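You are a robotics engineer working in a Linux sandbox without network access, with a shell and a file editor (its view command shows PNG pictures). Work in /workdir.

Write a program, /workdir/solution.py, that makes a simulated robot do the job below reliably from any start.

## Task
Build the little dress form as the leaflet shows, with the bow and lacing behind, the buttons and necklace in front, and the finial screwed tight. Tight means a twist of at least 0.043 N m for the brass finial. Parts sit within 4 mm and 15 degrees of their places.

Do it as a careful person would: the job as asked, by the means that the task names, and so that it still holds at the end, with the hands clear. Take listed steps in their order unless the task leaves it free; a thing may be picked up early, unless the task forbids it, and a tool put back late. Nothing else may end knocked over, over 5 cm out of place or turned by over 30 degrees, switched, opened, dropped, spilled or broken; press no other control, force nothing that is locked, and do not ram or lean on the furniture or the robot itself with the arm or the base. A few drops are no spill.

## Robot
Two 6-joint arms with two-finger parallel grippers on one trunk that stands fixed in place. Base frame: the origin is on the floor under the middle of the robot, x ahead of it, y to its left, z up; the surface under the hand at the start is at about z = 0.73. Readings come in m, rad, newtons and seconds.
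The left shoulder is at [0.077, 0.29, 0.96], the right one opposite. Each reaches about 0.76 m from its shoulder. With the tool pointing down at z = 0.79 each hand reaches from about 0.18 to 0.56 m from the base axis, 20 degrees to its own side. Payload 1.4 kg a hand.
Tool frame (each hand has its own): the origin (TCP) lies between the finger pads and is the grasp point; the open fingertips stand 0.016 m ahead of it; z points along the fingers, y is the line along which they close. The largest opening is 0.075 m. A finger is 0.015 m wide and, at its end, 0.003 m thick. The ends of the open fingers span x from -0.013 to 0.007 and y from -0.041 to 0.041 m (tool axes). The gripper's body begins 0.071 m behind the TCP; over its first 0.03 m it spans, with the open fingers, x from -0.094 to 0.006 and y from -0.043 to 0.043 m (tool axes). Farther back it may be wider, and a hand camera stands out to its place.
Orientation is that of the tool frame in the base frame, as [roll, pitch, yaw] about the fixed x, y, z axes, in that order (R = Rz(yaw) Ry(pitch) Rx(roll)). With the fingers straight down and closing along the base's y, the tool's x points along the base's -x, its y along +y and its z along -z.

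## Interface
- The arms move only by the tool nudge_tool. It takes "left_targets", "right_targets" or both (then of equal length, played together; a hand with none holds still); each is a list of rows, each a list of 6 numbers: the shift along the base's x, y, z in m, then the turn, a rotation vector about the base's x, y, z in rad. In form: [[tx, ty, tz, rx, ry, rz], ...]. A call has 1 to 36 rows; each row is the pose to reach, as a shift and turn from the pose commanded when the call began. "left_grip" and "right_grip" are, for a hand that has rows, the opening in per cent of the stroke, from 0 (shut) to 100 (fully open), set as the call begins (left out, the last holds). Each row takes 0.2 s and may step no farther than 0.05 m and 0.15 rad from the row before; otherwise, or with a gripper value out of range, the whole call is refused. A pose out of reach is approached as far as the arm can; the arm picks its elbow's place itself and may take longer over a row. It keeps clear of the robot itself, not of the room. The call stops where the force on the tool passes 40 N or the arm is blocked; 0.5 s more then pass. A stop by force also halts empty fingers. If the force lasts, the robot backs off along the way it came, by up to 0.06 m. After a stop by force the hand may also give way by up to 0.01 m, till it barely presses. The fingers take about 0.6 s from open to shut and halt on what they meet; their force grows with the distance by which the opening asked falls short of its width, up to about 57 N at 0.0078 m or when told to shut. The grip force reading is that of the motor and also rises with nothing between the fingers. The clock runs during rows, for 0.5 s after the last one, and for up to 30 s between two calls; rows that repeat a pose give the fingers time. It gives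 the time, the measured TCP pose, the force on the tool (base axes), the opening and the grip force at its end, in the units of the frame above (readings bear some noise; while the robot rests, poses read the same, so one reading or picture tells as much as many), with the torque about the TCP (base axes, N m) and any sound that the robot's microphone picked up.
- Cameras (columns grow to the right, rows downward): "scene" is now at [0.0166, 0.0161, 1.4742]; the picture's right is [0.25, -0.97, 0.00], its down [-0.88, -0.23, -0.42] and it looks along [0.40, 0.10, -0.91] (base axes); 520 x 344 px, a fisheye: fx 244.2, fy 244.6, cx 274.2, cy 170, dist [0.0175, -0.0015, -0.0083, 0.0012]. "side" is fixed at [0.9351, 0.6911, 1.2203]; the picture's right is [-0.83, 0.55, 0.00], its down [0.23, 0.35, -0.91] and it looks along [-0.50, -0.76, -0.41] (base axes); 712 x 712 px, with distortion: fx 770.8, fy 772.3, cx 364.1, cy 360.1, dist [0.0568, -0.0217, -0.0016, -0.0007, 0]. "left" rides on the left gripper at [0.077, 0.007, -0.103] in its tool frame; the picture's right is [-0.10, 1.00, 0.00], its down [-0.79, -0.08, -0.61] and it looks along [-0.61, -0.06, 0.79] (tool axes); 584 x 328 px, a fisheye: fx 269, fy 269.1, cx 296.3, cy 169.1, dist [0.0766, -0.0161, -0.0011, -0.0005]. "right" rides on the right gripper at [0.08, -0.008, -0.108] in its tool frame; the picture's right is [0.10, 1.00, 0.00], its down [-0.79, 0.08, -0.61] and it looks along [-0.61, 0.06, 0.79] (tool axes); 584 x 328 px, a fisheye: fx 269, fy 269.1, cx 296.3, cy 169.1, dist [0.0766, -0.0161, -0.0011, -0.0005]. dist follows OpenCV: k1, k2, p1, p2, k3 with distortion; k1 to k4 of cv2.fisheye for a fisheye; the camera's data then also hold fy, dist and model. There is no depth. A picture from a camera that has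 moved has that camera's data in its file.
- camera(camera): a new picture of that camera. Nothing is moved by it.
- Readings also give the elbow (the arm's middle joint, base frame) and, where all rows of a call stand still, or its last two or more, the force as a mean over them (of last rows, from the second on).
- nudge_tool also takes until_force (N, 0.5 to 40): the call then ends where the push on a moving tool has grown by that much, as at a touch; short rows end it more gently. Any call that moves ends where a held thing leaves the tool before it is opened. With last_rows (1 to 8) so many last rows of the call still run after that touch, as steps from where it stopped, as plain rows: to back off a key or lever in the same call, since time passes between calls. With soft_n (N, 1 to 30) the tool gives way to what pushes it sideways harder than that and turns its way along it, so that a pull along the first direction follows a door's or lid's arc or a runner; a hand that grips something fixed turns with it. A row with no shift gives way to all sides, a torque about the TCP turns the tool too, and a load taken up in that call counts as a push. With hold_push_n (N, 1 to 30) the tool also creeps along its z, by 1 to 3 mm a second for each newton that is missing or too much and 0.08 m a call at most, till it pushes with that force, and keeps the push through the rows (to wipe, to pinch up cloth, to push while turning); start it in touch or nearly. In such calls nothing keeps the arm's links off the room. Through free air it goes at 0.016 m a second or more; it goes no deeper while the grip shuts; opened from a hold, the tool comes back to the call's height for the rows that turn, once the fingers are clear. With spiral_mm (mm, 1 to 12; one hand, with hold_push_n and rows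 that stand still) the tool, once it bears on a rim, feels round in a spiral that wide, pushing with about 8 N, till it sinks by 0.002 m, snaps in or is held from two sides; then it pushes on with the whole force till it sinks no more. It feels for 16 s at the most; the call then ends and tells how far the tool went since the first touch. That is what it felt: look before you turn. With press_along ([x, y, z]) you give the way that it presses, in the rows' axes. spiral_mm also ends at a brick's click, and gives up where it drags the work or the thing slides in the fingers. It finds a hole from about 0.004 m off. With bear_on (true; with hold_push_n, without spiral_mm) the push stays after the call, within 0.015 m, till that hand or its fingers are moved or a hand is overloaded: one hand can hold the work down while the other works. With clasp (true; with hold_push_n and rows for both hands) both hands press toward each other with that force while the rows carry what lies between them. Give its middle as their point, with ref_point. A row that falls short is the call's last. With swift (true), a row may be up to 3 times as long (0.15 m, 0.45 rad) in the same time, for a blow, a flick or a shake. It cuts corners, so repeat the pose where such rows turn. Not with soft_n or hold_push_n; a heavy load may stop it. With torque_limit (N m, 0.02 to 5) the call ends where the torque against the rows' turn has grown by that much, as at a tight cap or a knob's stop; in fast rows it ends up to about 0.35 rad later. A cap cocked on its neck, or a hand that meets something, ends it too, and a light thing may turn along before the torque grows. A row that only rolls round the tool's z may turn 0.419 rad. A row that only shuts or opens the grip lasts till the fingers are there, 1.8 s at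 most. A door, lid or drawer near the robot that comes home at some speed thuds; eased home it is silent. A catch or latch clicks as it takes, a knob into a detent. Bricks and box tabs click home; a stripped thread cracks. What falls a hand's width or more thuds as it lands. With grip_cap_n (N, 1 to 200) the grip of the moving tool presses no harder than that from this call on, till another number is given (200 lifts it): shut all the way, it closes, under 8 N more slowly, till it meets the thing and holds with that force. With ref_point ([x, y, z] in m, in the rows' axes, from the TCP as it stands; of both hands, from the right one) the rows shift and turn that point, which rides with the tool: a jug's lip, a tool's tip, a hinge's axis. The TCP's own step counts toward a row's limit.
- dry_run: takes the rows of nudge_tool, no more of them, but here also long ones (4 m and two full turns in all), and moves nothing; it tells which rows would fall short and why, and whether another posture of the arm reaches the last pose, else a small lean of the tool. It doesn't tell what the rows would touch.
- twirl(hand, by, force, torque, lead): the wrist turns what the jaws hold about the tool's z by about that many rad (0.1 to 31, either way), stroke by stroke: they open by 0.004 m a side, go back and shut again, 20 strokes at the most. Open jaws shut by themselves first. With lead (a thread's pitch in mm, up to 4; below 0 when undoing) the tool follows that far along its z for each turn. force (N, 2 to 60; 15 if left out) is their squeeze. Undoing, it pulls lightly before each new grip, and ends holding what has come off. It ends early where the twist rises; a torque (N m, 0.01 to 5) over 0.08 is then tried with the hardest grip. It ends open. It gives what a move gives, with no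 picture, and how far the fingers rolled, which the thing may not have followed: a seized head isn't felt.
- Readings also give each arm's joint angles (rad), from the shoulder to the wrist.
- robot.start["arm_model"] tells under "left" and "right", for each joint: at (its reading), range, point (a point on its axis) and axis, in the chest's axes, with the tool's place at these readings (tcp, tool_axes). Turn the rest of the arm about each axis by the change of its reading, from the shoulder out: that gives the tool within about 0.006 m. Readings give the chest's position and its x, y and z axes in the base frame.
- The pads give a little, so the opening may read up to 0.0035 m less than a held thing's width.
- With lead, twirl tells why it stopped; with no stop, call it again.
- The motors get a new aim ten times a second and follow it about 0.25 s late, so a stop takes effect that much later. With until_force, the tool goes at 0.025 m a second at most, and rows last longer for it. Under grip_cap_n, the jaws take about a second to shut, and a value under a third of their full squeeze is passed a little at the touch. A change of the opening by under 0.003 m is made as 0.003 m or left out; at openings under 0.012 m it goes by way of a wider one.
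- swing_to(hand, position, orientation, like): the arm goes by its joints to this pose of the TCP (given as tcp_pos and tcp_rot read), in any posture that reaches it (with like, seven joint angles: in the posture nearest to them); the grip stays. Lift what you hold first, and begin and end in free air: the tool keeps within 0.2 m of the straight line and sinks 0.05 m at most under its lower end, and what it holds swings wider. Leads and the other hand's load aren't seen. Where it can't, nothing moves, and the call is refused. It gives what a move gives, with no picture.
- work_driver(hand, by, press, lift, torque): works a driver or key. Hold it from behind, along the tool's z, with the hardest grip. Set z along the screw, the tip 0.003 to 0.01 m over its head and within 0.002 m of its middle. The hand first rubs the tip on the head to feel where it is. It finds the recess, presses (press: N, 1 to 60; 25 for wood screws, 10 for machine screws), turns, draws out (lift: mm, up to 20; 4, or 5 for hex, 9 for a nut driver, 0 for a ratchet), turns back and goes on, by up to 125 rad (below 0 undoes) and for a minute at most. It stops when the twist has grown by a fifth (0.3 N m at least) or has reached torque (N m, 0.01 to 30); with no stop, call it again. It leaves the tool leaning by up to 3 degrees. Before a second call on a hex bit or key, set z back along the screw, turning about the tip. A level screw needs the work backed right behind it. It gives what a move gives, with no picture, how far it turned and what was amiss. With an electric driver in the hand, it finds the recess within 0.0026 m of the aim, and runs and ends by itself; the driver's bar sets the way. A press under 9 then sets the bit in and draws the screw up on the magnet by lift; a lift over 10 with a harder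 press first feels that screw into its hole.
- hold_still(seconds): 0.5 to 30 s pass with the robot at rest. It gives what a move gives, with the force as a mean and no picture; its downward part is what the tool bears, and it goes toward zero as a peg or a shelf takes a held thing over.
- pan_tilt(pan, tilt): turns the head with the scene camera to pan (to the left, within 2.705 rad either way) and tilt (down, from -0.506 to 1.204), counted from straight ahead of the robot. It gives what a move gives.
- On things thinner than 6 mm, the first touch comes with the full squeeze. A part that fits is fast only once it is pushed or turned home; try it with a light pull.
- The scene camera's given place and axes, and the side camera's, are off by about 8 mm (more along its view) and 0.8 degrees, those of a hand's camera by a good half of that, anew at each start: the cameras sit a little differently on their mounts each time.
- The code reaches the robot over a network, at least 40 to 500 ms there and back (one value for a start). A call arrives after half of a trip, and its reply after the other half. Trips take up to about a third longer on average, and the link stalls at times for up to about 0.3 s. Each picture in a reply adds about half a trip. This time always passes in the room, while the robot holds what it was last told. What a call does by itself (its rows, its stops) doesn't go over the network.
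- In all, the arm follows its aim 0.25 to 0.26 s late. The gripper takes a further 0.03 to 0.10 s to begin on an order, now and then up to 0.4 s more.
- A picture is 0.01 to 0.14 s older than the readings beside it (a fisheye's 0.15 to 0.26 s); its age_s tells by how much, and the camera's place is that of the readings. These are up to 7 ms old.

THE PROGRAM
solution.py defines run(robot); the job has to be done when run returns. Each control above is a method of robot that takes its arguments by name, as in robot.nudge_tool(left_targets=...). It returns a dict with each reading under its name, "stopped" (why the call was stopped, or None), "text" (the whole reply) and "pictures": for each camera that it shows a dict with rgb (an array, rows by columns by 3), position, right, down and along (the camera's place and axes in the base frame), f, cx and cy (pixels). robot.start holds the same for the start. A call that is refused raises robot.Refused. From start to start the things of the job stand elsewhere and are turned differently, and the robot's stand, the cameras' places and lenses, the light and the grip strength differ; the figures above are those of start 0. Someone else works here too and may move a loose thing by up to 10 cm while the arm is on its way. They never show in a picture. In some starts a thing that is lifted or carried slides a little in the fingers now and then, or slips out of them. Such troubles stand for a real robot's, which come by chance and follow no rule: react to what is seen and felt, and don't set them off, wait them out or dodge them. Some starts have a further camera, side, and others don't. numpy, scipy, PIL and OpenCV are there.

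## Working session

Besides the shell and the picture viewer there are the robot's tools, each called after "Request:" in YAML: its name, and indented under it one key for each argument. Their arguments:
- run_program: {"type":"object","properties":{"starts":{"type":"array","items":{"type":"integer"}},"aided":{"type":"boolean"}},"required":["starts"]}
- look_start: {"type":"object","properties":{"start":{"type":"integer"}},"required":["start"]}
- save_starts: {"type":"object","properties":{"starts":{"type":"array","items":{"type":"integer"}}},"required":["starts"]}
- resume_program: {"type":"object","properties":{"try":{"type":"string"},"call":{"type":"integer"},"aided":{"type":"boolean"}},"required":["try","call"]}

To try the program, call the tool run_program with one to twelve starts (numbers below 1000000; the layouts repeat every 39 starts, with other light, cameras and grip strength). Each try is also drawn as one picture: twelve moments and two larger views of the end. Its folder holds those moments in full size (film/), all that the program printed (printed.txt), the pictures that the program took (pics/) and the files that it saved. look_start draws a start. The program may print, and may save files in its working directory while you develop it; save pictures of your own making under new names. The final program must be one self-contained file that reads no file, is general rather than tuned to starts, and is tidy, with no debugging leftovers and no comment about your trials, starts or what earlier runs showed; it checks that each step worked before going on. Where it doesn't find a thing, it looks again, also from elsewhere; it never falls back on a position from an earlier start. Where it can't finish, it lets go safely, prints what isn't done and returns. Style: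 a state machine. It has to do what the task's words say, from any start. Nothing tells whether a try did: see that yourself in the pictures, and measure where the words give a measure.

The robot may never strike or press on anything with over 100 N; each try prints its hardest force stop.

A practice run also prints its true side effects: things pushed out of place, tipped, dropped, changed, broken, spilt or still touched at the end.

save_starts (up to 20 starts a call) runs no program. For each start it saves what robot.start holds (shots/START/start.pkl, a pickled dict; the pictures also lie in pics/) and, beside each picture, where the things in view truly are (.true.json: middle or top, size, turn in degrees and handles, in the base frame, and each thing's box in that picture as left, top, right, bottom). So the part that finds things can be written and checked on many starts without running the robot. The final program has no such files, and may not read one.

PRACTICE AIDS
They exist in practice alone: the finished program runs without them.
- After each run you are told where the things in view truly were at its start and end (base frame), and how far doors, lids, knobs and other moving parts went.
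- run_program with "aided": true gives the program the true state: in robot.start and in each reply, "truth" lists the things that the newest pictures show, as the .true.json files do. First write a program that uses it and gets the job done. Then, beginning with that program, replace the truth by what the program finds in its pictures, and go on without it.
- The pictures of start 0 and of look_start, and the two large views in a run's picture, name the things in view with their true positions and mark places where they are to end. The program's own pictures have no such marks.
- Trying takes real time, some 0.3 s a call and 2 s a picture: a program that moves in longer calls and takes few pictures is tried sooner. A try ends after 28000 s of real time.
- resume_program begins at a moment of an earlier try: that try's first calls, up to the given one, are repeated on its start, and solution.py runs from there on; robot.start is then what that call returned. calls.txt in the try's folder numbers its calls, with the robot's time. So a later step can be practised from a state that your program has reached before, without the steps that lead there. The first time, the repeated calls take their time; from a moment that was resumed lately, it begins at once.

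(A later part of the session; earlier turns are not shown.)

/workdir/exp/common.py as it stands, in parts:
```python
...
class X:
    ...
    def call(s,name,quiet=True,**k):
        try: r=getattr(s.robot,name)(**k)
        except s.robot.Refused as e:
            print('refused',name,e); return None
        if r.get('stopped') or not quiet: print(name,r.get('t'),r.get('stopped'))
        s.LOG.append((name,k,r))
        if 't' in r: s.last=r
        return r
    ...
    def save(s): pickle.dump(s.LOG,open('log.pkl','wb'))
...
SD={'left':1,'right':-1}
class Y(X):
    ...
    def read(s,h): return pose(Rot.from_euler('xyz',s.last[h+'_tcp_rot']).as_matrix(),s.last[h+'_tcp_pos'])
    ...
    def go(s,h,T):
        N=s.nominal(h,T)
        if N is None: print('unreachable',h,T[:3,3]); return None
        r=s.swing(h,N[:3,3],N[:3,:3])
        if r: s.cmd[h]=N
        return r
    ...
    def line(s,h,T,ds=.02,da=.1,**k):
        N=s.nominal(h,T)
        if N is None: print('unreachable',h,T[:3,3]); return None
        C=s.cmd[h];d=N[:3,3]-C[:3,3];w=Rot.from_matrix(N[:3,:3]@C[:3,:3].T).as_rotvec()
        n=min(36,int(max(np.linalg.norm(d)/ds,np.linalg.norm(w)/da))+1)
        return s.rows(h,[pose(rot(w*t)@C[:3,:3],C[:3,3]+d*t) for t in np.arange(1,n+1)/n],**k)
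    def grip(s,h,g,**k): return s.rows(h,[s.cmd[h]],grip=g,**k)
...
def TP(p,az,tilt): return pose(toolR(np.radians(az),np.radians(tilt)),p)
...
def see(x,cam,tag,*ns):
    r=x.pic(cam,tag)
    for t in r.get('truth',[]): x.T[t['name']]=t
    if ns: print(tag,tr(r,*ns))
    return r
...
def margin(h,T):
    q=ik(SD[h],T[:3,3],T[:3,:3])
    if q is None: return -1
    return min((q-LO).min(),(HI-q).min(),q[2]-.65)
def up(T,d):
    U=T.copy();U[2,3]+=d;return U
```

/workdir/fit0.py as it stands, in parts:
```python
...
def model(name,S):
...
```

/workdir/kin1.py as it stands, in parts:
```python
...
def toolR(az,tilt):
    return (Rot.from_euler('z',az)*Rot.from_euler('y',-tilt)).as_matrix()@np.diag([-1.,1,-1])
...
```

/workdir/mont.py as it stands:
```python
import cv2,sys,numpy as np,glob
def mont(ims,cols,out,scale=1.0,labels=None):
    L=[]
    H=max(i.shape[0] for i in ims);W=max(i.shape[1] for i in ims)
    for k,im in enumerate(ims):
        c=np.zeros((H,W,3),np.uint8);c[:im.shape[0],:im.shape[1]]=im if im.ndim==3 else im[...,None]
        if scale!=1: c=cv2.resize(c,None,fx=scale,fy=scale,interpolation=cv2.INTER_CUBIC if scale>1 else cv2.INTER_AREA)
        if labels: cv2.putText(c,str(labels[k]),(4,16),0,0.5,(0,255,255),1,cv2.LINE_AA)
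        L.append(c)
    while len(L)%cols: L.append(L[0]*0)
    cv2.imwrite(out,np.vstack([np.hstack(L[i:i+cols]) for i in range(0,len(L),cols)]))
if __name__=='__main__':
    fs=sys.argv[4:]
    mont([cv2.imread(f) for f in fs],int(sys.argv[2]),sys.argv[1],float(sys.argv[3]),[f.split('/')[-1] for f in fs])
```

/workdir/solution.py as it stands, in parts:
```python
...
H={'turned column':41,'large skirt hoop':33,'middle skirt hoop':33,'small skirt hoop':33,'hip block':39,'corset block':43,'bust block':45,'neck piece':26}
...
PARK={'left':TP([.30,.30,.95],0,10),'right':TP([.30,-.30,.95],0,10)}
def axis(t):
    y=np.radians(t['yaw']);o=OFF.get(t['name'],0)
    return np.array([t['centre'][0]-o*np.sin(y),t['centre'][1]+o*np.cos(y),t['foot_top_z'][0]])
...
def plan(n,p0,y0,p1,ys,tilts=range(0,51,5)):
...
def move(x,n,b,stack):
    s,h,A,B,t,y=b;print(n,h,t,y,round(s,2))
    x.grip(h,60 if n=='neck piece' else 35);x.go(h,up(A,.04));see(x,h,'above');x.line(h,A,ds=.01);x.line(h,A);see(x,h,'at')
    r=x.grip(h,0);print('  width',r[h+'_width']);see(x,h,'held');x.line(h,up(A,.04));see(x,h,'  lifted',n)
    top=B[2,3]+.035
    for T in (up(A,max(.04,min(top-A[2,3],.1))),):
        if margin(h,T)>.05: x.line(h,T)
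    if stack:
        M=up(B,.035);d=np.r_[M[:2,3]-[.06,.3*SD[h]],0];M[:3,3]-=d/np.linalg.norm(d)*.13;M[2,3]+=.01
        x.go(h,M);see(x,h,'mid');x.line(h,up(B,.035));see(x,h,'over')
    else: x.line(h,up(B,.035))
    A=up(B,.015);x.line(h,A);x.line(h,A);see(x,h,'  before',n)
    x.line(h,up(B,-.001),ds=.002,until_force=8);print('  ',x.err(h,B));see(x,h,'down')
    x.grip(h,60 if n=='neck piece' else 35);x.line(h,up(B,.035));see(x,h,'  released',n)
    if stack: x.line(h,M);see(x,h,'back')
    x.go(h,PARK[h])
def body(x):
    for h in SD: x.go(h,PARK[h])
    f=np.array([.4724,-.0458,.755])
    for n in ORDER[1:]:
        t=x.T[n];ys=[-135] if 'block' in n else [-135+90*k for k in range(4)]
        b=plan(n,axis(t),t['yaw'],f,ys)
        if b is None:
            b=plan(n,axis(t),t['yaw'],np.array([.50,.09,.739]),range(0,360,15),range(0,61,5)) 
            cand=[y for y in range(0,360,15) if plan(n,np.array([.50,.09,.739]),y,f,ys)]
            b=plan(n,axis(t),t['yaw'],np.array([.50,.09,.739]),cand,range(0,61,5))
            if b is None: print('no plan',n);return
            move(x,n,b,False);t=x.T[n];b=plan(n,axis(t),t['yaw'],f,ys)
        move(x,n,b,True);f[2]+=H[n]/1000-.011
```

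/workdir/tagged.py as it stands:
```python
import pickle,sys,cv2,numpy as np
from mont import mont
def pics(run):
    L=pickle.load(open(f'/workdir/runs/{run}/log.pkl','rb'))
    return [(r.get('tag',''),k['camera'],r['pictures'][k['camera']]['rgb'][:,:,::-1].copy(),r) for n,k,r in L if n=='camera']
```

View /tmp/a.png

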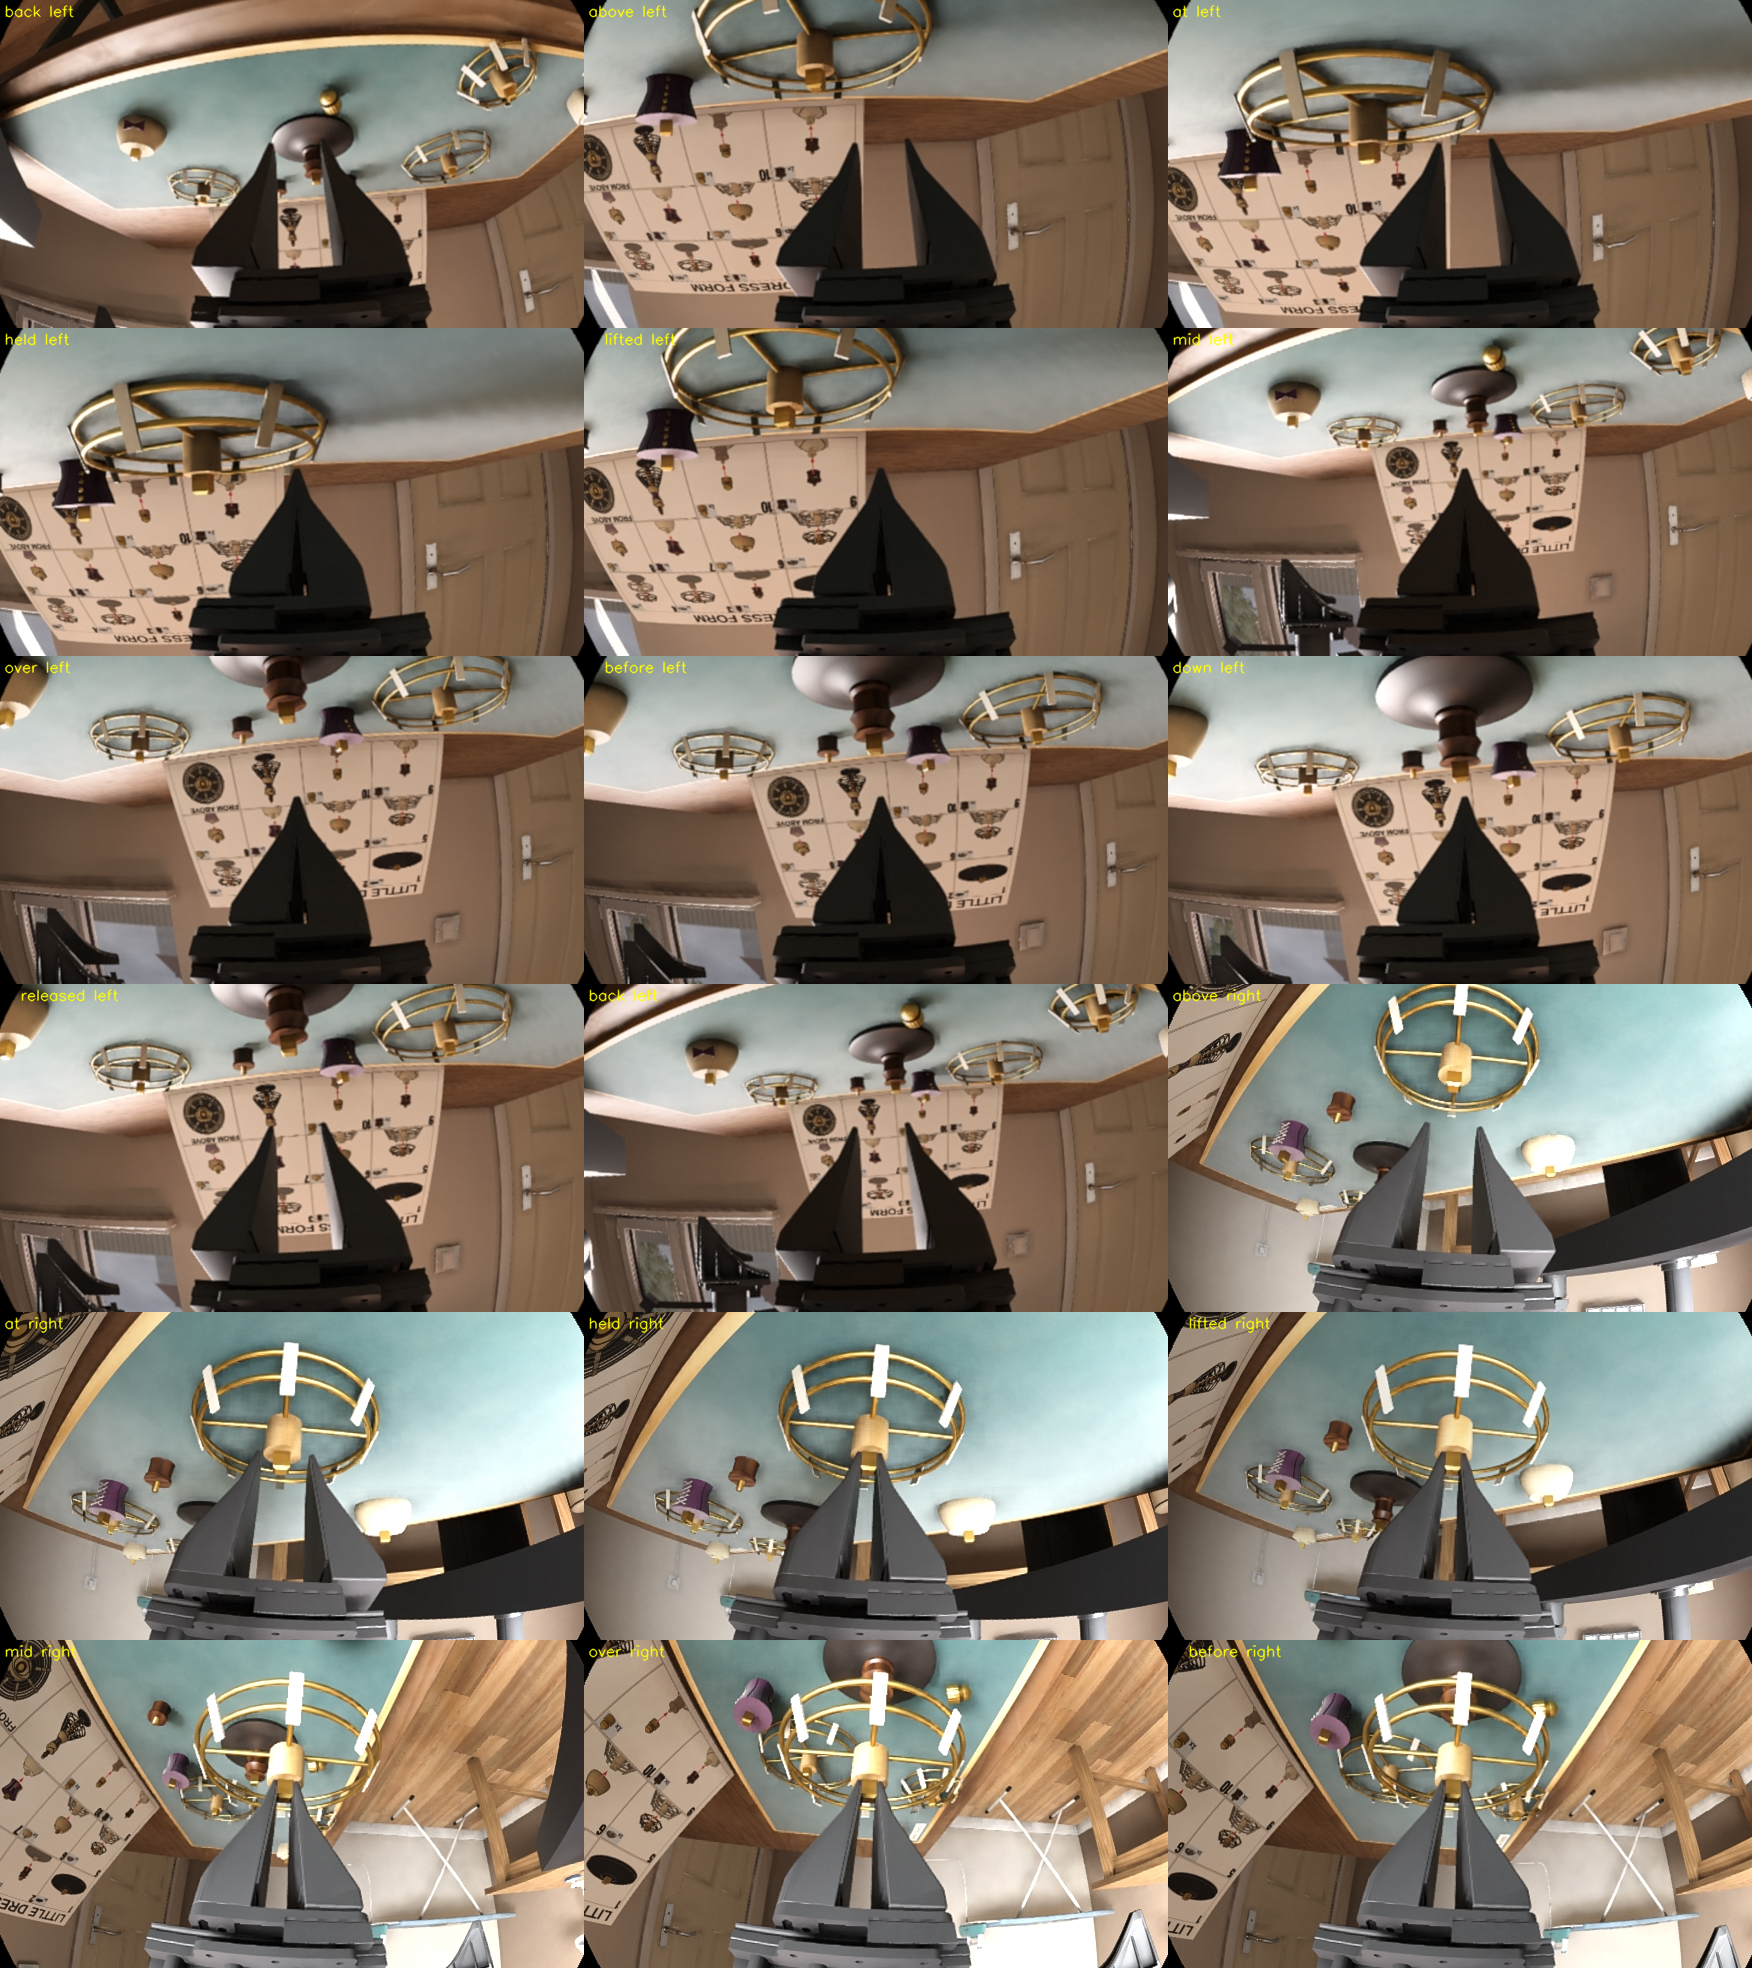

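```bash
cd /workdir; python - <<'EOF'
s=open('solution.py').read()
s=s.replace("""x.go(h,up(A,.04));see(x,h,'above');x.line""","""x.go(h,up(A,.04));c0=axis(x.T[n]);see(x,h,'above')
    if np.linalg.norm(c0-axis(x.T[n]))>.005: print('moved');x.go(h,PARK[h]);return False
    x.line""")
s=s.replace("""    A=up(B,.015);x.line(h,A);x.line(h,A);see(x,h,'  before',n)
""","""    A=up(B,.015);x.line(h,A);x.line(h,A);see(x,h,'  before',n)
    if stack is not None:
        B=B.copy();B[:2,3]+=stack[:2]-axis(x.T[n])[:2];A=up(B,.015);x.line(h,A);x.line(h,A);see(x,h,'  before',n)
""").replace("if stack:","if stack is not None:").replace("move(x,n,b,False)","move(x,n,b,None)")
s=s.replace("""    x.go(h,PARK[h])
def body""","""    x.go(h,PARK[h]);return True
def body""")
s=s.replace("""        move(x,n,b,True);f[2]+=H[n]/1000-.011""","""        if not move(x,n,b,f):
            t=x.T[n];b=plan(n,axis(t),t['yaw'],f,ys);move(x,n,b,f)
        f[2]+=H[n]/1000-.011""").replace("f=np.array([.4724,-.0458,.755])","f=np.array([.4728,-.0452,.755])").replace("[.50,.09,.739]","[.53,.10,.739]")
s=s.replace("""    else: x.line(h,up(B,.035))""","""    else: x.go(h,up(B,.035))""")
open('solution.py','w').write(s)
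EOF
```

```text
(no output)
```

Request:
run_program:
  starts: [2]
  aided: true

```text
start 2: the program crashed; ended at 165 s after 197 calls; force stops 0; side effects: none; picture: runs/011_start2/film.png
truly, at the start (base frame, m): cast foot middle [0.473, -0.045, 0.752], turned -135.0 degrees; turned column middle [0.463, 0.066, 0.759], turned -54.0 degrees; large skirt hoop middle [0.661, 0.041, 0.755], turned -120.0 degrees; middle skirt hoop middle [0.419, -0.235, 0.755], turned 97.0 degrees; small skirt hoop middle [0.541, 0.153, 0.755], turned -99.0 degrees; hip block middle [0.301, -0.132, 0.758], turned 25.0 degrees; corset block middle [0.585, -0.093, 0.76], turned -160.0 degrees; bust block middle [0.681, 0.248, 0.761], turned 167.0 degrees; neck piece middle [0.511, -0.162, 0.752], turned -125.0 degrees; brass finial middle [0.433, 0.02, 0.748], turned 156.0 degrees; teal project board middle [0.494, -0.067, 0.734], turned -135.0 degrees; dress form leaflet middle [0.686, -0.262, 0.863], turned -135.0 degrees
truly, at the end (base frame, m): cast foot middle [0.473, -0.045, 0.752], turned -135.0 degrees; turned column middle [0.473, -0.045, 0.775], turned -46.0 degrees; large skirt hoop middle [0.474, -0.045, 0.801], turned -136.0 degrees; middle skirt hoop middle [0.473, -0.045, 0.823], turned 45.0 degrees; small skirt hoop middle [0.473, -0.044, 0.845], turned -135.0 degrees; hip block middle [0.477, -0.048, 0.87], turned -135.0 degrees; corset block middle [0.472, -0.042, 0.9], turned -135.0 degrees; bust block middle [0.531, 0.104, 0.761], turned 164.0 degrees; neck piece middle [0.511, -0.162, 0.752], turned -125.0 degrees; brass finial middle [0.433, 0.02, 0.748], turned 156.0 degrees; teal project board middle [0.494, -0.067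, 0.734], turned -135.0 degrees; dress form leaflet middle [0.686, -0.262, 0.863], turned -135.0 degrees
)]
  before [('middle sk', [0.472, -0.045, 0.835], 44.0, 1)]
   [-0.47 -0.66  0.77  0.    0.16 -0.02]
  released [('middle sk', [0.474, -0.044, 0.823], 44.0, 0)]
small skirt hoop left 30 -135 0.39
  width 0.0082
  lifted [('small ski', [0.54, 0.154, 0.791], -99.0, 1)]
  before [('small ski', [0.472, -0.04, 0.858], -135.0, 1)]
  before [('small ski', [0.473, -0.045, 0.857], -135.0, 1)]
nudge_tool 92.4 stopped in row 4 (left hand): the force on the tool changed by as much as was asked; the commanded pose now lies on the row's line, as far along as the tool got
   [-0.41  0.77 10.1   0.14  0.21 -0.13]
  released [('small ski', [0.473, -0.044, 0.845], -136.0, 0)]
hip block right 40 -135 0.13
  width 0.0078
  lifted [('hip block', [0.3, -0.131, 0.795], 25.0, 0)]
  before [('hip block', [0.472, -0.044, 0.881], -135.0, 1)]
  before [('hip block', [0.476, -0.048, 0.882], -135.0, 1)]
nudge_tool 116.3 stopped in row 3 (right hand): the force on the tool changed by as much as was asked; the commanded pose now lies on the row's line, as far along as the tool got
   [ 1.19 -1.2  14.75 -0.46 -0.56 -0.16]
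  released [('hip block', [0.477, -0.048, 0.87], -135.0, 0)]
corset block right 30 -135 0.39
  width 0.0082
  lifted [('corset bl', [0.583, -0.09, 0.797], -160.0, 1)]
  before [('corset bl', [0.471, -0.044, 0.914], -136.0, 1)]
  before [('corset bl', [0.472, -0.043, 0.914], -136.0, 1)]
nudge_tool 140.8 stopped in row 9 (right hand): the force on the tool changed by as much as was asked; the commanded pose now lies on the row's line, as far along as the tool got
   [-0.53  0.48  2.1   0.23 -0.    0.03]
  released [('corset bl', [0.472, -0.042, 0.9], -135.0, 0)]
bust block left 45 165 0.34
  width 0.0082
  lifted [('bust bloc', [0.68, 0.253, 0.797], 167.0, 1)]
  before [('bust bloc', [0.527, 0.105, 0.773], 164.0, 1)]
   [ 0.37 -0.42  1.91 -0.07 -0.18 -0.14]
  released [('bust bloc', [0.531, 0.104, 0.761], 164.0, 0)]
Traceback (most recent call last):
  File "solution.py", line 5, in run
    try: body(x)
         ~~~~^^^
  File "solution.py", line 61, in body
    if not move(x,n,b,f):
           ~~~~^^^^^^^^^
  File "solution.py", line 30, in move
    s,h,A,B,t,y=b;print(n,h,t,y,round(s,2))
    ^^^^^^^^^^^
TypeError: cannot unpack non-iterable NoneType object
```

```bash
cd /workdir; tail -3 runs/011_start2/calls.txt; cp solution.py exp/build.py; cat > solution.py <<'EOF'
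import sys; sys.path.insert(0,'/workdir/exp')
from build import *
import build
def run(robot):
    x=Y(robot,'005_start2')
    try: body(x)
    finally: x.save()
def body(x):
    see(x,'scene','s');see(x,'side','s','bust','neck','fin')
    f=np.array([.4728,-.0452,.9105]);ys=[-135]
    n='bust block';t=x.T[n];S=np.array([.50,.10,.739])
    cand=sorted([(plan(n,S,y,f,ys) or [-1])[0],y] for y in range(0,360,15))[::-1];print(cand[:6])
    for s,y in cand:
        b=plan(n,axis(t),t['yaw'],S,[y])
        if b: break
    move(x,n,b,None);t=x.T[n];move(x,n,plan(n,axis(t),t['yaw'],f,ys),f)
    f[2]+=.034;n='neck piece';t=x.T[n];ys=[-135+90*k for k in range(4)]
    move(x,n,plan(n,axis(t),t['yaw'],f,ys),f)
    see(x,'side','s','bust','neck','fin')
    x.call('hold_still',seconds=.5)
EOF
```

```text
195 163.5 s nudge_tool
196 163.6 s camera
197 164.9 s swing_to
```

Request:
resume_program:
  try: "011_start2"
  call: 197
  aided: true

```text
start 2: the program ran to its end; ended at 235 s after 83 calls; force stops 0; side effects: none; picture: runs/012_start2/film.png
truly, at the start (base frame, m): cast foot middle [0.473, -0.045, 0.752], turned -135.0 degrees; turned column middle [0.463, 0.066, 0.759], turned -54.0 degrees; large skirt hoop middle [0.661, 0.041, 0.755], turned -120.0 degrees; middle skirt hoop middle [0.419, -0.235, 0.755], turned 97.0 degrees; small skirt hoop middle [0.541, 0.153, 0.755], turned -99.0 degrees; hip block middle [0.301, -0.132, 0.758], turned 25.0 degrees; corset block middle [0.585, -0.093, 0.76], turned -160.0 degrees; bust block middle [0.681, 0.248, 0.761], turned 167.0 degrees; neck piece middle [0.511, -0.162, 0.752], turned -125.0 degrees; brass finial middle [0.433, 0.02, 0.748], turned 156.0 degrees; teal project board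 middle [0.494, -0.067, 0.734], turned -135.0 degrees; dress form leaflet middle [0.686, -0.262, 0.863], turned -135.0 degrees
truly, at the end (base frame, m): cast foot middle [0.473, -0.046, 0.752], turned -135.0 degrees; turned column middle [0.473, -0.041, 0.778], turned -45.0 degrees; large skirt hoop middle [0.473, -0.029, 0.806], turned -141.0 degrees; middle skirt hoop middle [0.473, -0.015, 0.824], turned 38.0 degrees; small skirt hoop middle [0.473, 0.002, 0.842], turned -149.0 degrees; hip block middle [0.476, 0.024, 0.859], turned -155.0 degrees; corset block middle [0.47, 0.055, 0.867], turned -157.0 degrees; bust block middle [0.497, 0.101, 0.761], turned -136.0 degrees; neck piece middle [0.462, -0.186, 0.75], turned -18.0 degrees; brass finial middle [0.433, 0.02, 0.748], turned 156.0 degrees; teal project board middle [0.494, -0.067, 0.734], turned -135.0 degrees; dress form leaflet middle [0.686, -0.262, 0.863], turned -135.0 degrees
s [('bust bloc', [0.531, 0.104, 0.761], 164.0, 0), ('neck piec', [0.511, -0.162, 0.752], -125.0, 0), ('brass fin', [0.433, 0.02, 0.748], 156.0, 90)]
[[np.float64(0.36328438788881556), 225], [0.35500000000000004, 315], [0.35500000000000004, 300], [0.35500000000000004, 285], [0.35500000000000004, 270], [0.35500000000000004, 255]]
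bust block left 25 225 0.4
  width 0.0082
  lifted [('bust bloc', [0.531, 0.107, 0.798], 163.0, 1)]
  before [('bust bloc', [0.497, 0.101, 0.776], -136.0, 1)]
nudge_tool 179.8 stopped in row 9 (left hand): the force on the tool changed by as much as was asked; the commanded pose now lies on the row's line, as far along as the tool got
   [-1.27 -0.78  1.53 -0.3   0.11 -0.09]
  released [('bust bloc', [0.497, 0.101, 0.761], -136.0, 0)]
bust block right 35 -135 0.37
  width 0.0
  lifted [('bust bloc', [0.497, 0.101, 0.761], -136.0, 0)]
  before [('bust bloc', [0.497, 0.101, 0.761], -136.0, 0)]
  before [('bust bloc', [0.497, 0.101, 0.761], -136.0, 0)]
   [-0.57 -0.17 -0.32 -0.31 -0.01 -0.2 ]
  released [('bust bloc', [0.497, 0.101, 0.761], -136.0, 0)]
neck piece right 30 -45 0.39
  width 0.0218
  lifted [('neck piec', [0.511, -0.162, 0.79], -125.0, 0)]
  before [('neck piec', [0.474, -0.043, 0.97], -46.0, 0)]
  before [('neck piec', [0.472, -0.045, 0.971], -46.0, 0)]
nudge_tool 228.1 stopped in row 6 (right hand): the force on the tool changed by as much as was asked; the commanded pose now lies on the row's line, as far along as the tool got
   [-0.55 -0.74  4.78 -0.06  0.27 -0.19]
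  released [('neck piec', [0.462, -0.186, 0.75], -18.0, 88)]
s [('bust bloc', [0.497, 0.101, 0.761], -136.0, 0), ('neck piec', [0.462, -0.186, 0.75], -18.0, 88), ('brass fin', [0.433, 0.02, 0.748], 156.0, 90)]
```

```bash
cd /workdir; python -c "
from tagged import *
P=pics('012_start2')[10:22];mont([p[2] for p in P],3,'/tmp/a.png',1.0,[p[0]+' '+p[1] for p in P]);cv2.imwrite('/tmp/b.png',pics('012_start2')[-1][2])"; cat runs/012_start2/calls.txt | sed -n '195,230p'
```

```text
195 163.5 s nudge_tool
196 163.6 s camera
197 164.9 s swing_to
198 165.0 s camera
199 165.2 s camera
200 166.4 s nudge_tool
201 167.8 s swing_to
202 167.9 s camera
203 169.5 s nudge_tool
204 170.3 s nudge_tool
205 170.4 s camera
206 171.5 s nudge_tool
207 171.6 s camera
208 172.8 s nudge_tool
209 172.9 s camera
210 173.8 s nudge_tool
211 175.0 s swing_to
212 176.0 s nudge_tool
213 176.8 s nudge_tool
214 176.9 s camera
215 179.8 s nudge_tool
216 179.9 s camera
217 181.4 s nudge_tool
218 182.4 s nudge_tool
219 182.5 s camera
220 184.0 s swing_to
221 184.8 s nudge_tool
222 186.4 s swing_to
223 186.5 s camera
224 188.2 s nudge_tool
225 189.0 s nudge_tool
226 189.1 s camera
227 190.1 s nudge_tool
228 190.2 s camera
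229 191.5 s nudge_tool
230 191.6 s camera
```

View /tmp/a.png

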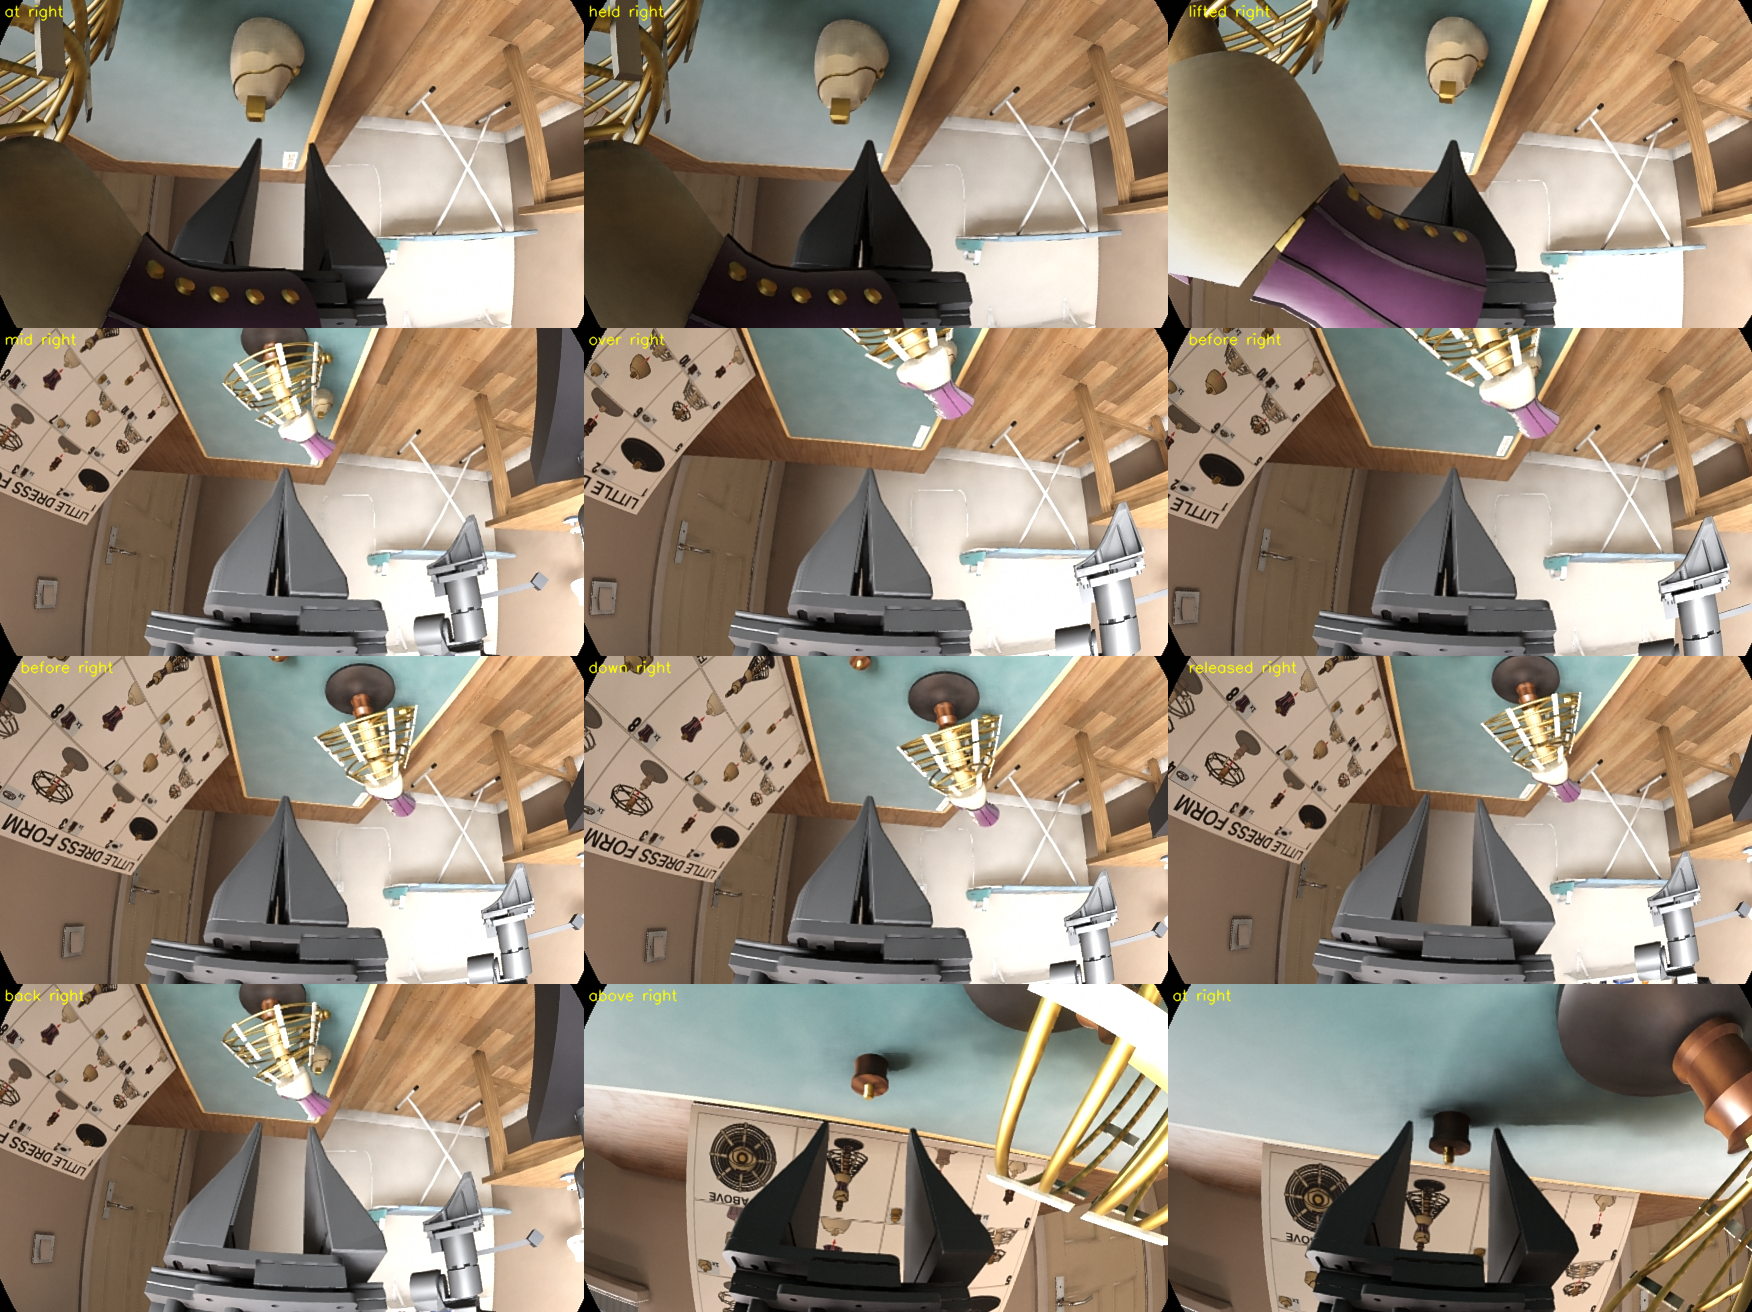

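View /tmp/b.png

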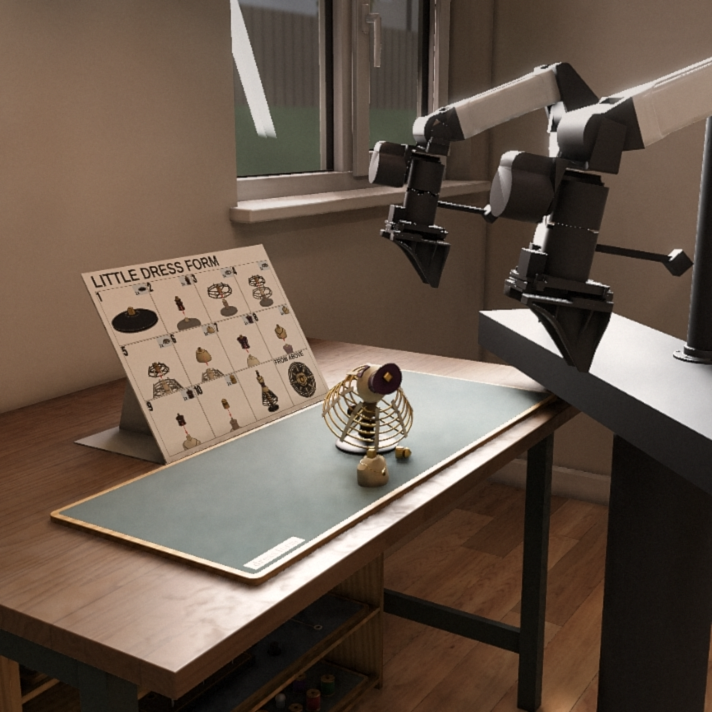

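```bash
cd /workdir
python - <<'EOF'
s=open('exp/build.py').read()
s=s.replace("tilts=range(0,51,5)):","tilts=range(0,51,5),hands=SD):").replace("    for h in SD:\n        for k in range(4)","    for h in hands:\n        for k in range(4)").replace("OFF={'hip block':-.0035}","OFF={'hip block':-.005,'corset block':.002,'bust block':.001}")
open('exp/build.py','w').write(s)
EOF
cat > solution.py <<'EOF'
import sys; sys.path.insert(0,'/workdir/exp')
from build import *
import build
def run(robot):
    x=Y(robot,'005_start2')
    try: body(x)
    finally: x.save()
def body(x):
    see(x,'side','s','bust','neck','fin')
    f=np.array([.4728,-.0452,.9105]);ys=[-135]
    n='bust block';t=x.T[n];move(x,n,plan(n,axis(t),t['yaw'],f,ys,hands=['left']),f)
    f[2]+=.034;n='neck piece';t=x.T[n];ys=[-135+90*k for k in range(4)]
    move(x,n,plan(n,axis(t),t['yaw'],f,ys),f)
    see(x,'side','s','bust','neck','fin')
    x.call('hold_still',seconds=.5)
EOF
```

```text
(no output)
```

Request:
resume_program:
  try: "012_start2"
  call: 220
  aided: true

```text
start 2: the program ran to its end; ended at 233 s after 61 calls; force stops 0; side effects: none; picture: runs/013_start2/film.png
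truly, at the start (base frame, m): cast foot middle [0.473, -0.045, 0.752], turned -135.0 degrees; turned column middle [0.463, 0.066, 0.759], turned -54.0 degrees; large skirt hoop middle [0.661, 0.041, 0.755], turned -120.0 degrees; middle skirt hoop middle [0.419, -0.235, 0.755], turned 97.0 degrees; small skirt hoop middle [0.541, 0.153, 0.755], turned -99.0 degrees; hip block middle [0.301, -0.132, 0.758], turned 25.0 degrees; corset block middle [0.585, -0.093, 0.76], turned -160.0 degrees; bust block middle [0.681, 0.248, 0.761], turned 167.0 degrees; neck piece middle [0.511, -0.162, 0.752], turned -125.0 degrees; brass finial middle [0.433, 0.02, 0.748], turned 156.0 degrees; teal project board middle [0.494, -0.067, 0.734], turned -135.0 degrees; dress form leaflet middle [0.686, -0.262, 0.863], turned -135.0 degrees
truly, at the end (base frame, m): cast foot middle [0.473, -0.045, 0.752], turned -135.0 degrees; turned column middle [0.473, -0.045, 0.775], turned -46.0 degrees; large skirt hoop middle [0.474, -0.045, 0.801], turned -136.0 degrees; middle skirt hoop middle [0.473, -0.045, 0.823], turned 45.0 degrees; small skirt hoop middle [0.473, -0.044, 0.845], turned -135.0 degrees; hip block middle [0.477, -0.048, 0.87], turned -135.0 degrees; corset block middle [0.472, -0.043, 0.9], turned -135.0 degrees; bust block middle [0.472, -0.043, 0.933], turned -135.0 degrees; neck piece middle [0.473, -0.045, 0.958], turned -45.0 degrees; brass finial middle [0.433, 0.02, 0.748], turned 156.0 degrees; teal project board middle [0.494, -0.067, 0.734], turned -135.0 degrees; dress form leaflet middle [0.686, -0.262, 0.863], turned -135.0 degrees
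s [('bust bloc', [0.497, 0.101, 0.761], -136.0, 0), ('neck piec', [0.511, -0.162, 0.752], -125.0, 0), ('brass fin', [0.433, 0.02, 0.748], 156.0, 90)]
bust block left 40 -135 0.36
  width 0.0082
  lifted [('bust bloc', [0.498, 0.101, 0.798], -136.0, 0)]
  before [('bust bloc', [0.472, -0.042, 0.944], -135.0, 1)]
  before [('bust bloc', [0.472, -0.044, 0.945], -135.0, 0)]
nudge_tool 201.8 stopped in row 7 (left hand): the force on the tool changed by as much as was asked; the commanded pose now lies on the row's line, as far along as the tool got
   [-1.31  0.9   3.27  0.36  0.31  0.03]
  released [('bust bloc', [0.472, -0.043, 0.933], -135.0, 0)]
neck piece right 30 -45 0.39
  width 0.0218
  lifted [('neck piec', [0.511, -0.162, 0.79], -126.0, 1)]
  before [('neck piec', [0.474, -0.043, 0.971], -46.0, 1)]
  before [('neck piec', [0.473, -0.044, 0.97], -46.0, 1)]
nudge_tool 226.0 stopped in row 8 (right hand): the force on the tool changed by as much as was asked; the commanded pose now lies on the row's line, as far along as the tool got
   [-0.75 -0.18  1.75 -0.15  0.02 -0.11]
  released [('neck piec', [0.473, -0.045, 0.958], -45.0, 0)]
s [('bust bloc', [0.472, -0.043, 0.933], -135.0, 0), ('neck piec', [0.473, -0.045, 0.958], -45.0, 0), ('brass fin', [0.433, 0.02, 0.748], 156.0, 90)]
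```

```bash
cd /workdir; tail -2 runs/013_start2/calls.txt; cat > /tmp/q.py <<'EOF'
import sys; sys.path.insert(0,'/workdir/exp')
from common import *
for h in SD:
  for p in ([.36,-.11,.765],[.33,-.07,.765],[.50,.12,.765]):
    for t in (-45,-35,-25):
        print(h,p,t,[az for az in range(-180,180,10) if margin(h,TP(p,az,t))>.08])
for h in SD:
    for t in (20,30,45,60,75,90):
        a=[az for az in range(-180,180,5) if margin(h,TP(np.array([.473,-.045,.972])-.008*toolR(np.radians(az),np.radians(t))[:,2],az,t))>.08]
        print(h,t,a[:1],a[-1:])
EOF
python /tmp/q.py
```

```text
280 231.8 s camera
281 233.0 s hold_still
left [0.36, -0.11, 0.765] -45 [-170, -160, 50, 60]
left [0.36, -0.11, 0.765] -35 [-170, -160, -150, 50, 60]
left [0.36, -0.11, 0.765] -25 [-170, -160, -150, 40, 50, 60]
left [0.33, -0.07, 0.765] -45 [-170, -160, -150, -140, 40, 50, 60, 70]
left [0.33, -0.07, 0.765] -35 [-170, -160, -150, -140, 30, 40, 50, 60, 70]
left [0.33, -0.07, 0.765] -25 [-170, -160, -150, -140, -130, 20, 30, 40, 50, 60, 70]
left [0.5, 0.12, 0.765] -45 [-140, -130, -120, 70, 80, 90, 100]
left [0.5, 0.12, 0.765] -35 [-140, -130, -120, -110, 70, 80, 90, 100]
left [0.5, 0.12, 0.765] -25 [-140, -130, -120, -110, 60, 70, 80, 90, 100]
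right [0.36, -0.11, 0.765] -45 [-90, -80, -70, -60, -50, -40, -30, 100, 110, 120, 130, 140, 150, 160]
right [0.36, -0.11, 0.765] -35 [-90, -80, -70, -60, -50, -40, -30, -20, -10, 80, 90, 100, 110, 120, 130, 140, 150, 160]
right [0.36, -0.11, 0.765] -25 [-90, -80, -70, -60, -50, -40, -30, -20, -10, 0, 10, 20, 30, 40, 50, 60, 70, 80, 90, 100, 110, 120, 130, 140, 150, 160]
right [0.33, -0.07, 0.765] -45 [-90, -80, -70, -60, -50, -40, -30, -20, 100, 110, 120, 130, 140, 150, 160, 170]
right [0.33, -0.07, 0.765] -35 [-80, -70, -60, -50, -40, -30, -20, -10, 0, 90, 100, 110, 120, 130, 140, 150, 160, 170]
right [0.33, -0.07, 0.765] -25 [-80, -70, -60, -50, -40, -30, -20, -10, 0, 10, 20, 30, 40, 50, 60, 70, 80, 90, 100, 110, 120, 130, 140, 150, 160]
right [0.5, 0.12, 0.765] -45 []
right [0.5, 0.12, 0.765] -35 []
right [0.5, 0.12, 0.765] -25 []
left 20 [] []
left 30 [-50] [-30]
left 45 [-95] [15]
left 60 [-105] [25]
left 75 [-105] [25]
left 90 [-100] [20]
right 20 [5] [60]
right 30 [-30] [90]
right 45 [-40] [100]
right 60 [-40] [105]
right 75 [-40] [100]
right 90 [-30] [90]
```

```bash
cd /workdir; cat > solution.py <<'EOF'
import sys; sys.path.insert(0,'/workdir/exp')
from build import *
def run(robot):
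    x=Y(robot,'005_start2')
    try: body(x)
    finally: x.save()
def G(p,az,tilt,b=.011):
    T=TP(p,az,tilt);T[:3,3]-=b*T[:3,2];return T
def body(x):
    see(x,'side','s','fin');h='left'
    d=np.array([np.cos(np.radians(156)),np.sin(np.radians(156)),0])
    c=np.array([.433,.02,.7485])-.004*d
    A=G(c+[0,0,.001],-24,44);B=A.copy();B[:3,3]-=.05*A[:3,2]
    x.grip(h,45);x.go(h,up(B,.08));x.line(h,B);see(x,h,'near','fin');x.line(h,A,ds=.01);x.line(h,A);see(x,h,'at','fin')
    r=x.grip(h,0);print(r[h+'_width']);see(x,h,'held','fin');x.line(h,B);see(x,h,'lifted','fin')
    x.line(h,G([.42,.14,.83],-10,20));P=G([.50,.12,.739+.010],90,-28)
    x.line(h,up(P,.05));see(x,h,'above','fin');x.line(h,up(P,.003),ds=.01);see(x,h,'down','fin');x.line(h,P,ds=.01);see(x,h,'down','fin')
    x.grip(h,45);see(x,h,'released','fin');x.line(h,up(P,.05));see(x,h,'released','fin')
    c=np.array(x.T['brass finial']['centre']);c[2]=.739+.008
    A=G(c,-20,45)
    x.go(h,up(A,.04));see(x,h,'near','fin');x.line(h,A,ds=.01);x.line(h,A);see(x,h,'at','fin')
    r=x.grip(h,0);print(r[h+'_width']);see(x,h,'held','fin');x.line(h,up(A,.04));see(x,h,'lifted','fin')
    x.line(h,G([.42,.14,.95],-10,45));x.line(h,G([.40,.0,1.0],5,45))
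    x.line(h,G([.473,-.045,.963+.008+.015],5,45));x.line(h,G([.473,-.045,.963+.008+.012],5,45));see(x,h,'over','fin','neck')
    x.call('hold_still',seconds=.5)
EOF
```

```text
(no output)
```

Request:
resume_program:
  try: "013_start2"
  call: 281
  aided: true

```text
start 2: the program ran to its end; ended at 270 s after 38 calls; force stops 1, the hardest at 40 N; side effects: df neck on the floor; df finial is still touched; picture: runs/014_start2/film.png
truly, at the start (base frame, m): cast foot middle [0.473, -0.045, 0.752], turned -135.0 degrees; turned column middle [0.463, 0.066, 0.759], turned -54.0 degrees; large skirt hoop middle [0.661, 0.041, 0.755], turned -120.0 degrees; middle skirt hoop middle [0.419, -0.235, 0.755], turned 97.0 degrees; small skirt hoop middle [0.541, 0.153, 0.755], turned -99.0 degrees; hip block middle [0.301, -0.132, 0.758], turned 25.0 degrees; corset block middle [0.585, -0.093, 0.76], turned -160.0 degrees; bust block middle [0.681, 0.248, 0.761], turned 167.0 degrees; neck piece middle [0.511, -0.162, 0.752], turned -125.0 degrees; brass finial middle [0.433, 0.02, 0.748], turned 156.0 degrees; teal project board middle [0.494, -0.067, 0.734], turned -135.0 degrees; dress form leaflet middle [0.686, -0.262, 0.863], turned -135.0 degrees
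truly, at the end (base frame, m): cast foot middle [0.473, -0.046, 0.752], turned -136.0 degrees; turned column middle [0.468, -0.045, 0.778], turned -47.0 degrees; large skirt hoop middle [0.457, -0.045, 0.804], turned -131.0 degrees; middle skirt hoop middle [0.445, -0.044, 0.823], turned 49.0 degrees; small skirt hoop middle [0.431, -0.044, 0.841], turned -127.0 degrees; hip block middle [0.418, -0.048, 0.863], turned -127.0 degrees; corset block middle [0.369, -0.086, 0.758], turned 80.0 degrees; bust block middle [0.329, -0.021, 0.75], turned -76.0 degrees; neck piece middle [0.179, 0.23, 0.011], turned 100.0 degrees; brass finial middle [0.47, -0.045, 0.985], turned 108.0 degrees; teal project board middle [0.494, -0.067, 0.734], turned -135.0 degrees; dress form leaflet middle [0.686, -0.262, 0.863], turned -135.0 degrees
s [('brass fin', [0.433, 0.02, 0.748], 156.0, 90)]
near [('brass fin', [0.433, 0.02, 0.748], 156.0, 90)]
nudge_tool 239.1 stopped in row 5 (left hand): the force on the tool passed its limit at 40 N (the readings are from after the stop); the commanded pose is now the measured one
at [('brass fin', [0.433, 0.02, 0.748], 155.0, 90)]
0.0167
held [('brass fin', [0.435, 0.021, 0.748], -126.0, 91)]
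lifted [('brass fin', [0.41, 0.034, 0.783], -139.0, 92)]
above [('brass fin', [0.502, 0.122, 0.798], 83.0, 21)]
down [('brass fin', [0.503, 0.122, 0.752], 83.0, 21)]
down [('brass fin', [0.503, 0.122, 0.752], 83.0, 20)]
released [('brass fin', [0.503, 0.127, 0.75], 83.0, 0)]
released [('brass fin', [0.503, 0.127, 0.75], 83.0, 0)]
near [('brass fin', [0.503, 0.127, 0.75], 83.0, 0)]
at [('brass fin', [0.503, 0.127, 0.75], 83.0, 0)]
0.0167
held [('brass fin', [0.504, 0.127, 0.75], 83.0, 0)]
lifted [('brass fin', [0.503, 0.128, 0.788], 83.0, 0)]
over [('neck piec', [0.179, 0.23, 0.011], 100.0, 137), ('brass fin', [0.47, -0.045, 0.985], 108.0, 0)]
```

```bash
cd /workdir; python -c "
from tagged import *
P=pics('014_start2')[1:];mont([p[2] for p in P],3,'/tmp/a.png',1.0,[p[0]+' '+p[1] for p in P])"; cat runs/014_start2/calls.txt | sed -n '281,330p' | tr '\n' ';'
```

```text
281 233.0 s hold_still;282 233.1 s camera;283 234.2 s nudge_tool;284 235.5 s swing_to;285 237.1 s nudge_tool;286 237.2 s camera;287 239.1 s nudge_tool;288 239.9 s nudge_tool;289 240.0 s camera;290 241.1 s nudge_tool;291 241.2 s camera;292 242.4 s nudge_tool;293 242.5 s camera;294 244.4 s nudge_tool;295 248.9 s nudge_tool;296 249.0 s camera;297 250.7 s nudge_tool;298 250.8 s camera;299 251.6 s nudge_tool;300 251.7 s camera;301 253.2 s nudge_tool;302 253.3 s camera;303 254.5 s nudge_tool;304 254.6 s camera;305 256.1 s swing_to;306 256.1 s camera;307 257.8 s nudge_tool;308 258.6 s nudge_tool;309 258.7 s camera;310 259.8 s nudge_tool;311 259.9 s camera;312 261.1 s nudge_tool;313 261.2 s camera;314 263.8 s nudge_tool;315 266.0 s nudge_tool;316 267.7 s nudge_tool;317 268.6 s nudge_tool;318 268.6 s camera;319 269.8 s hold_still;
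```

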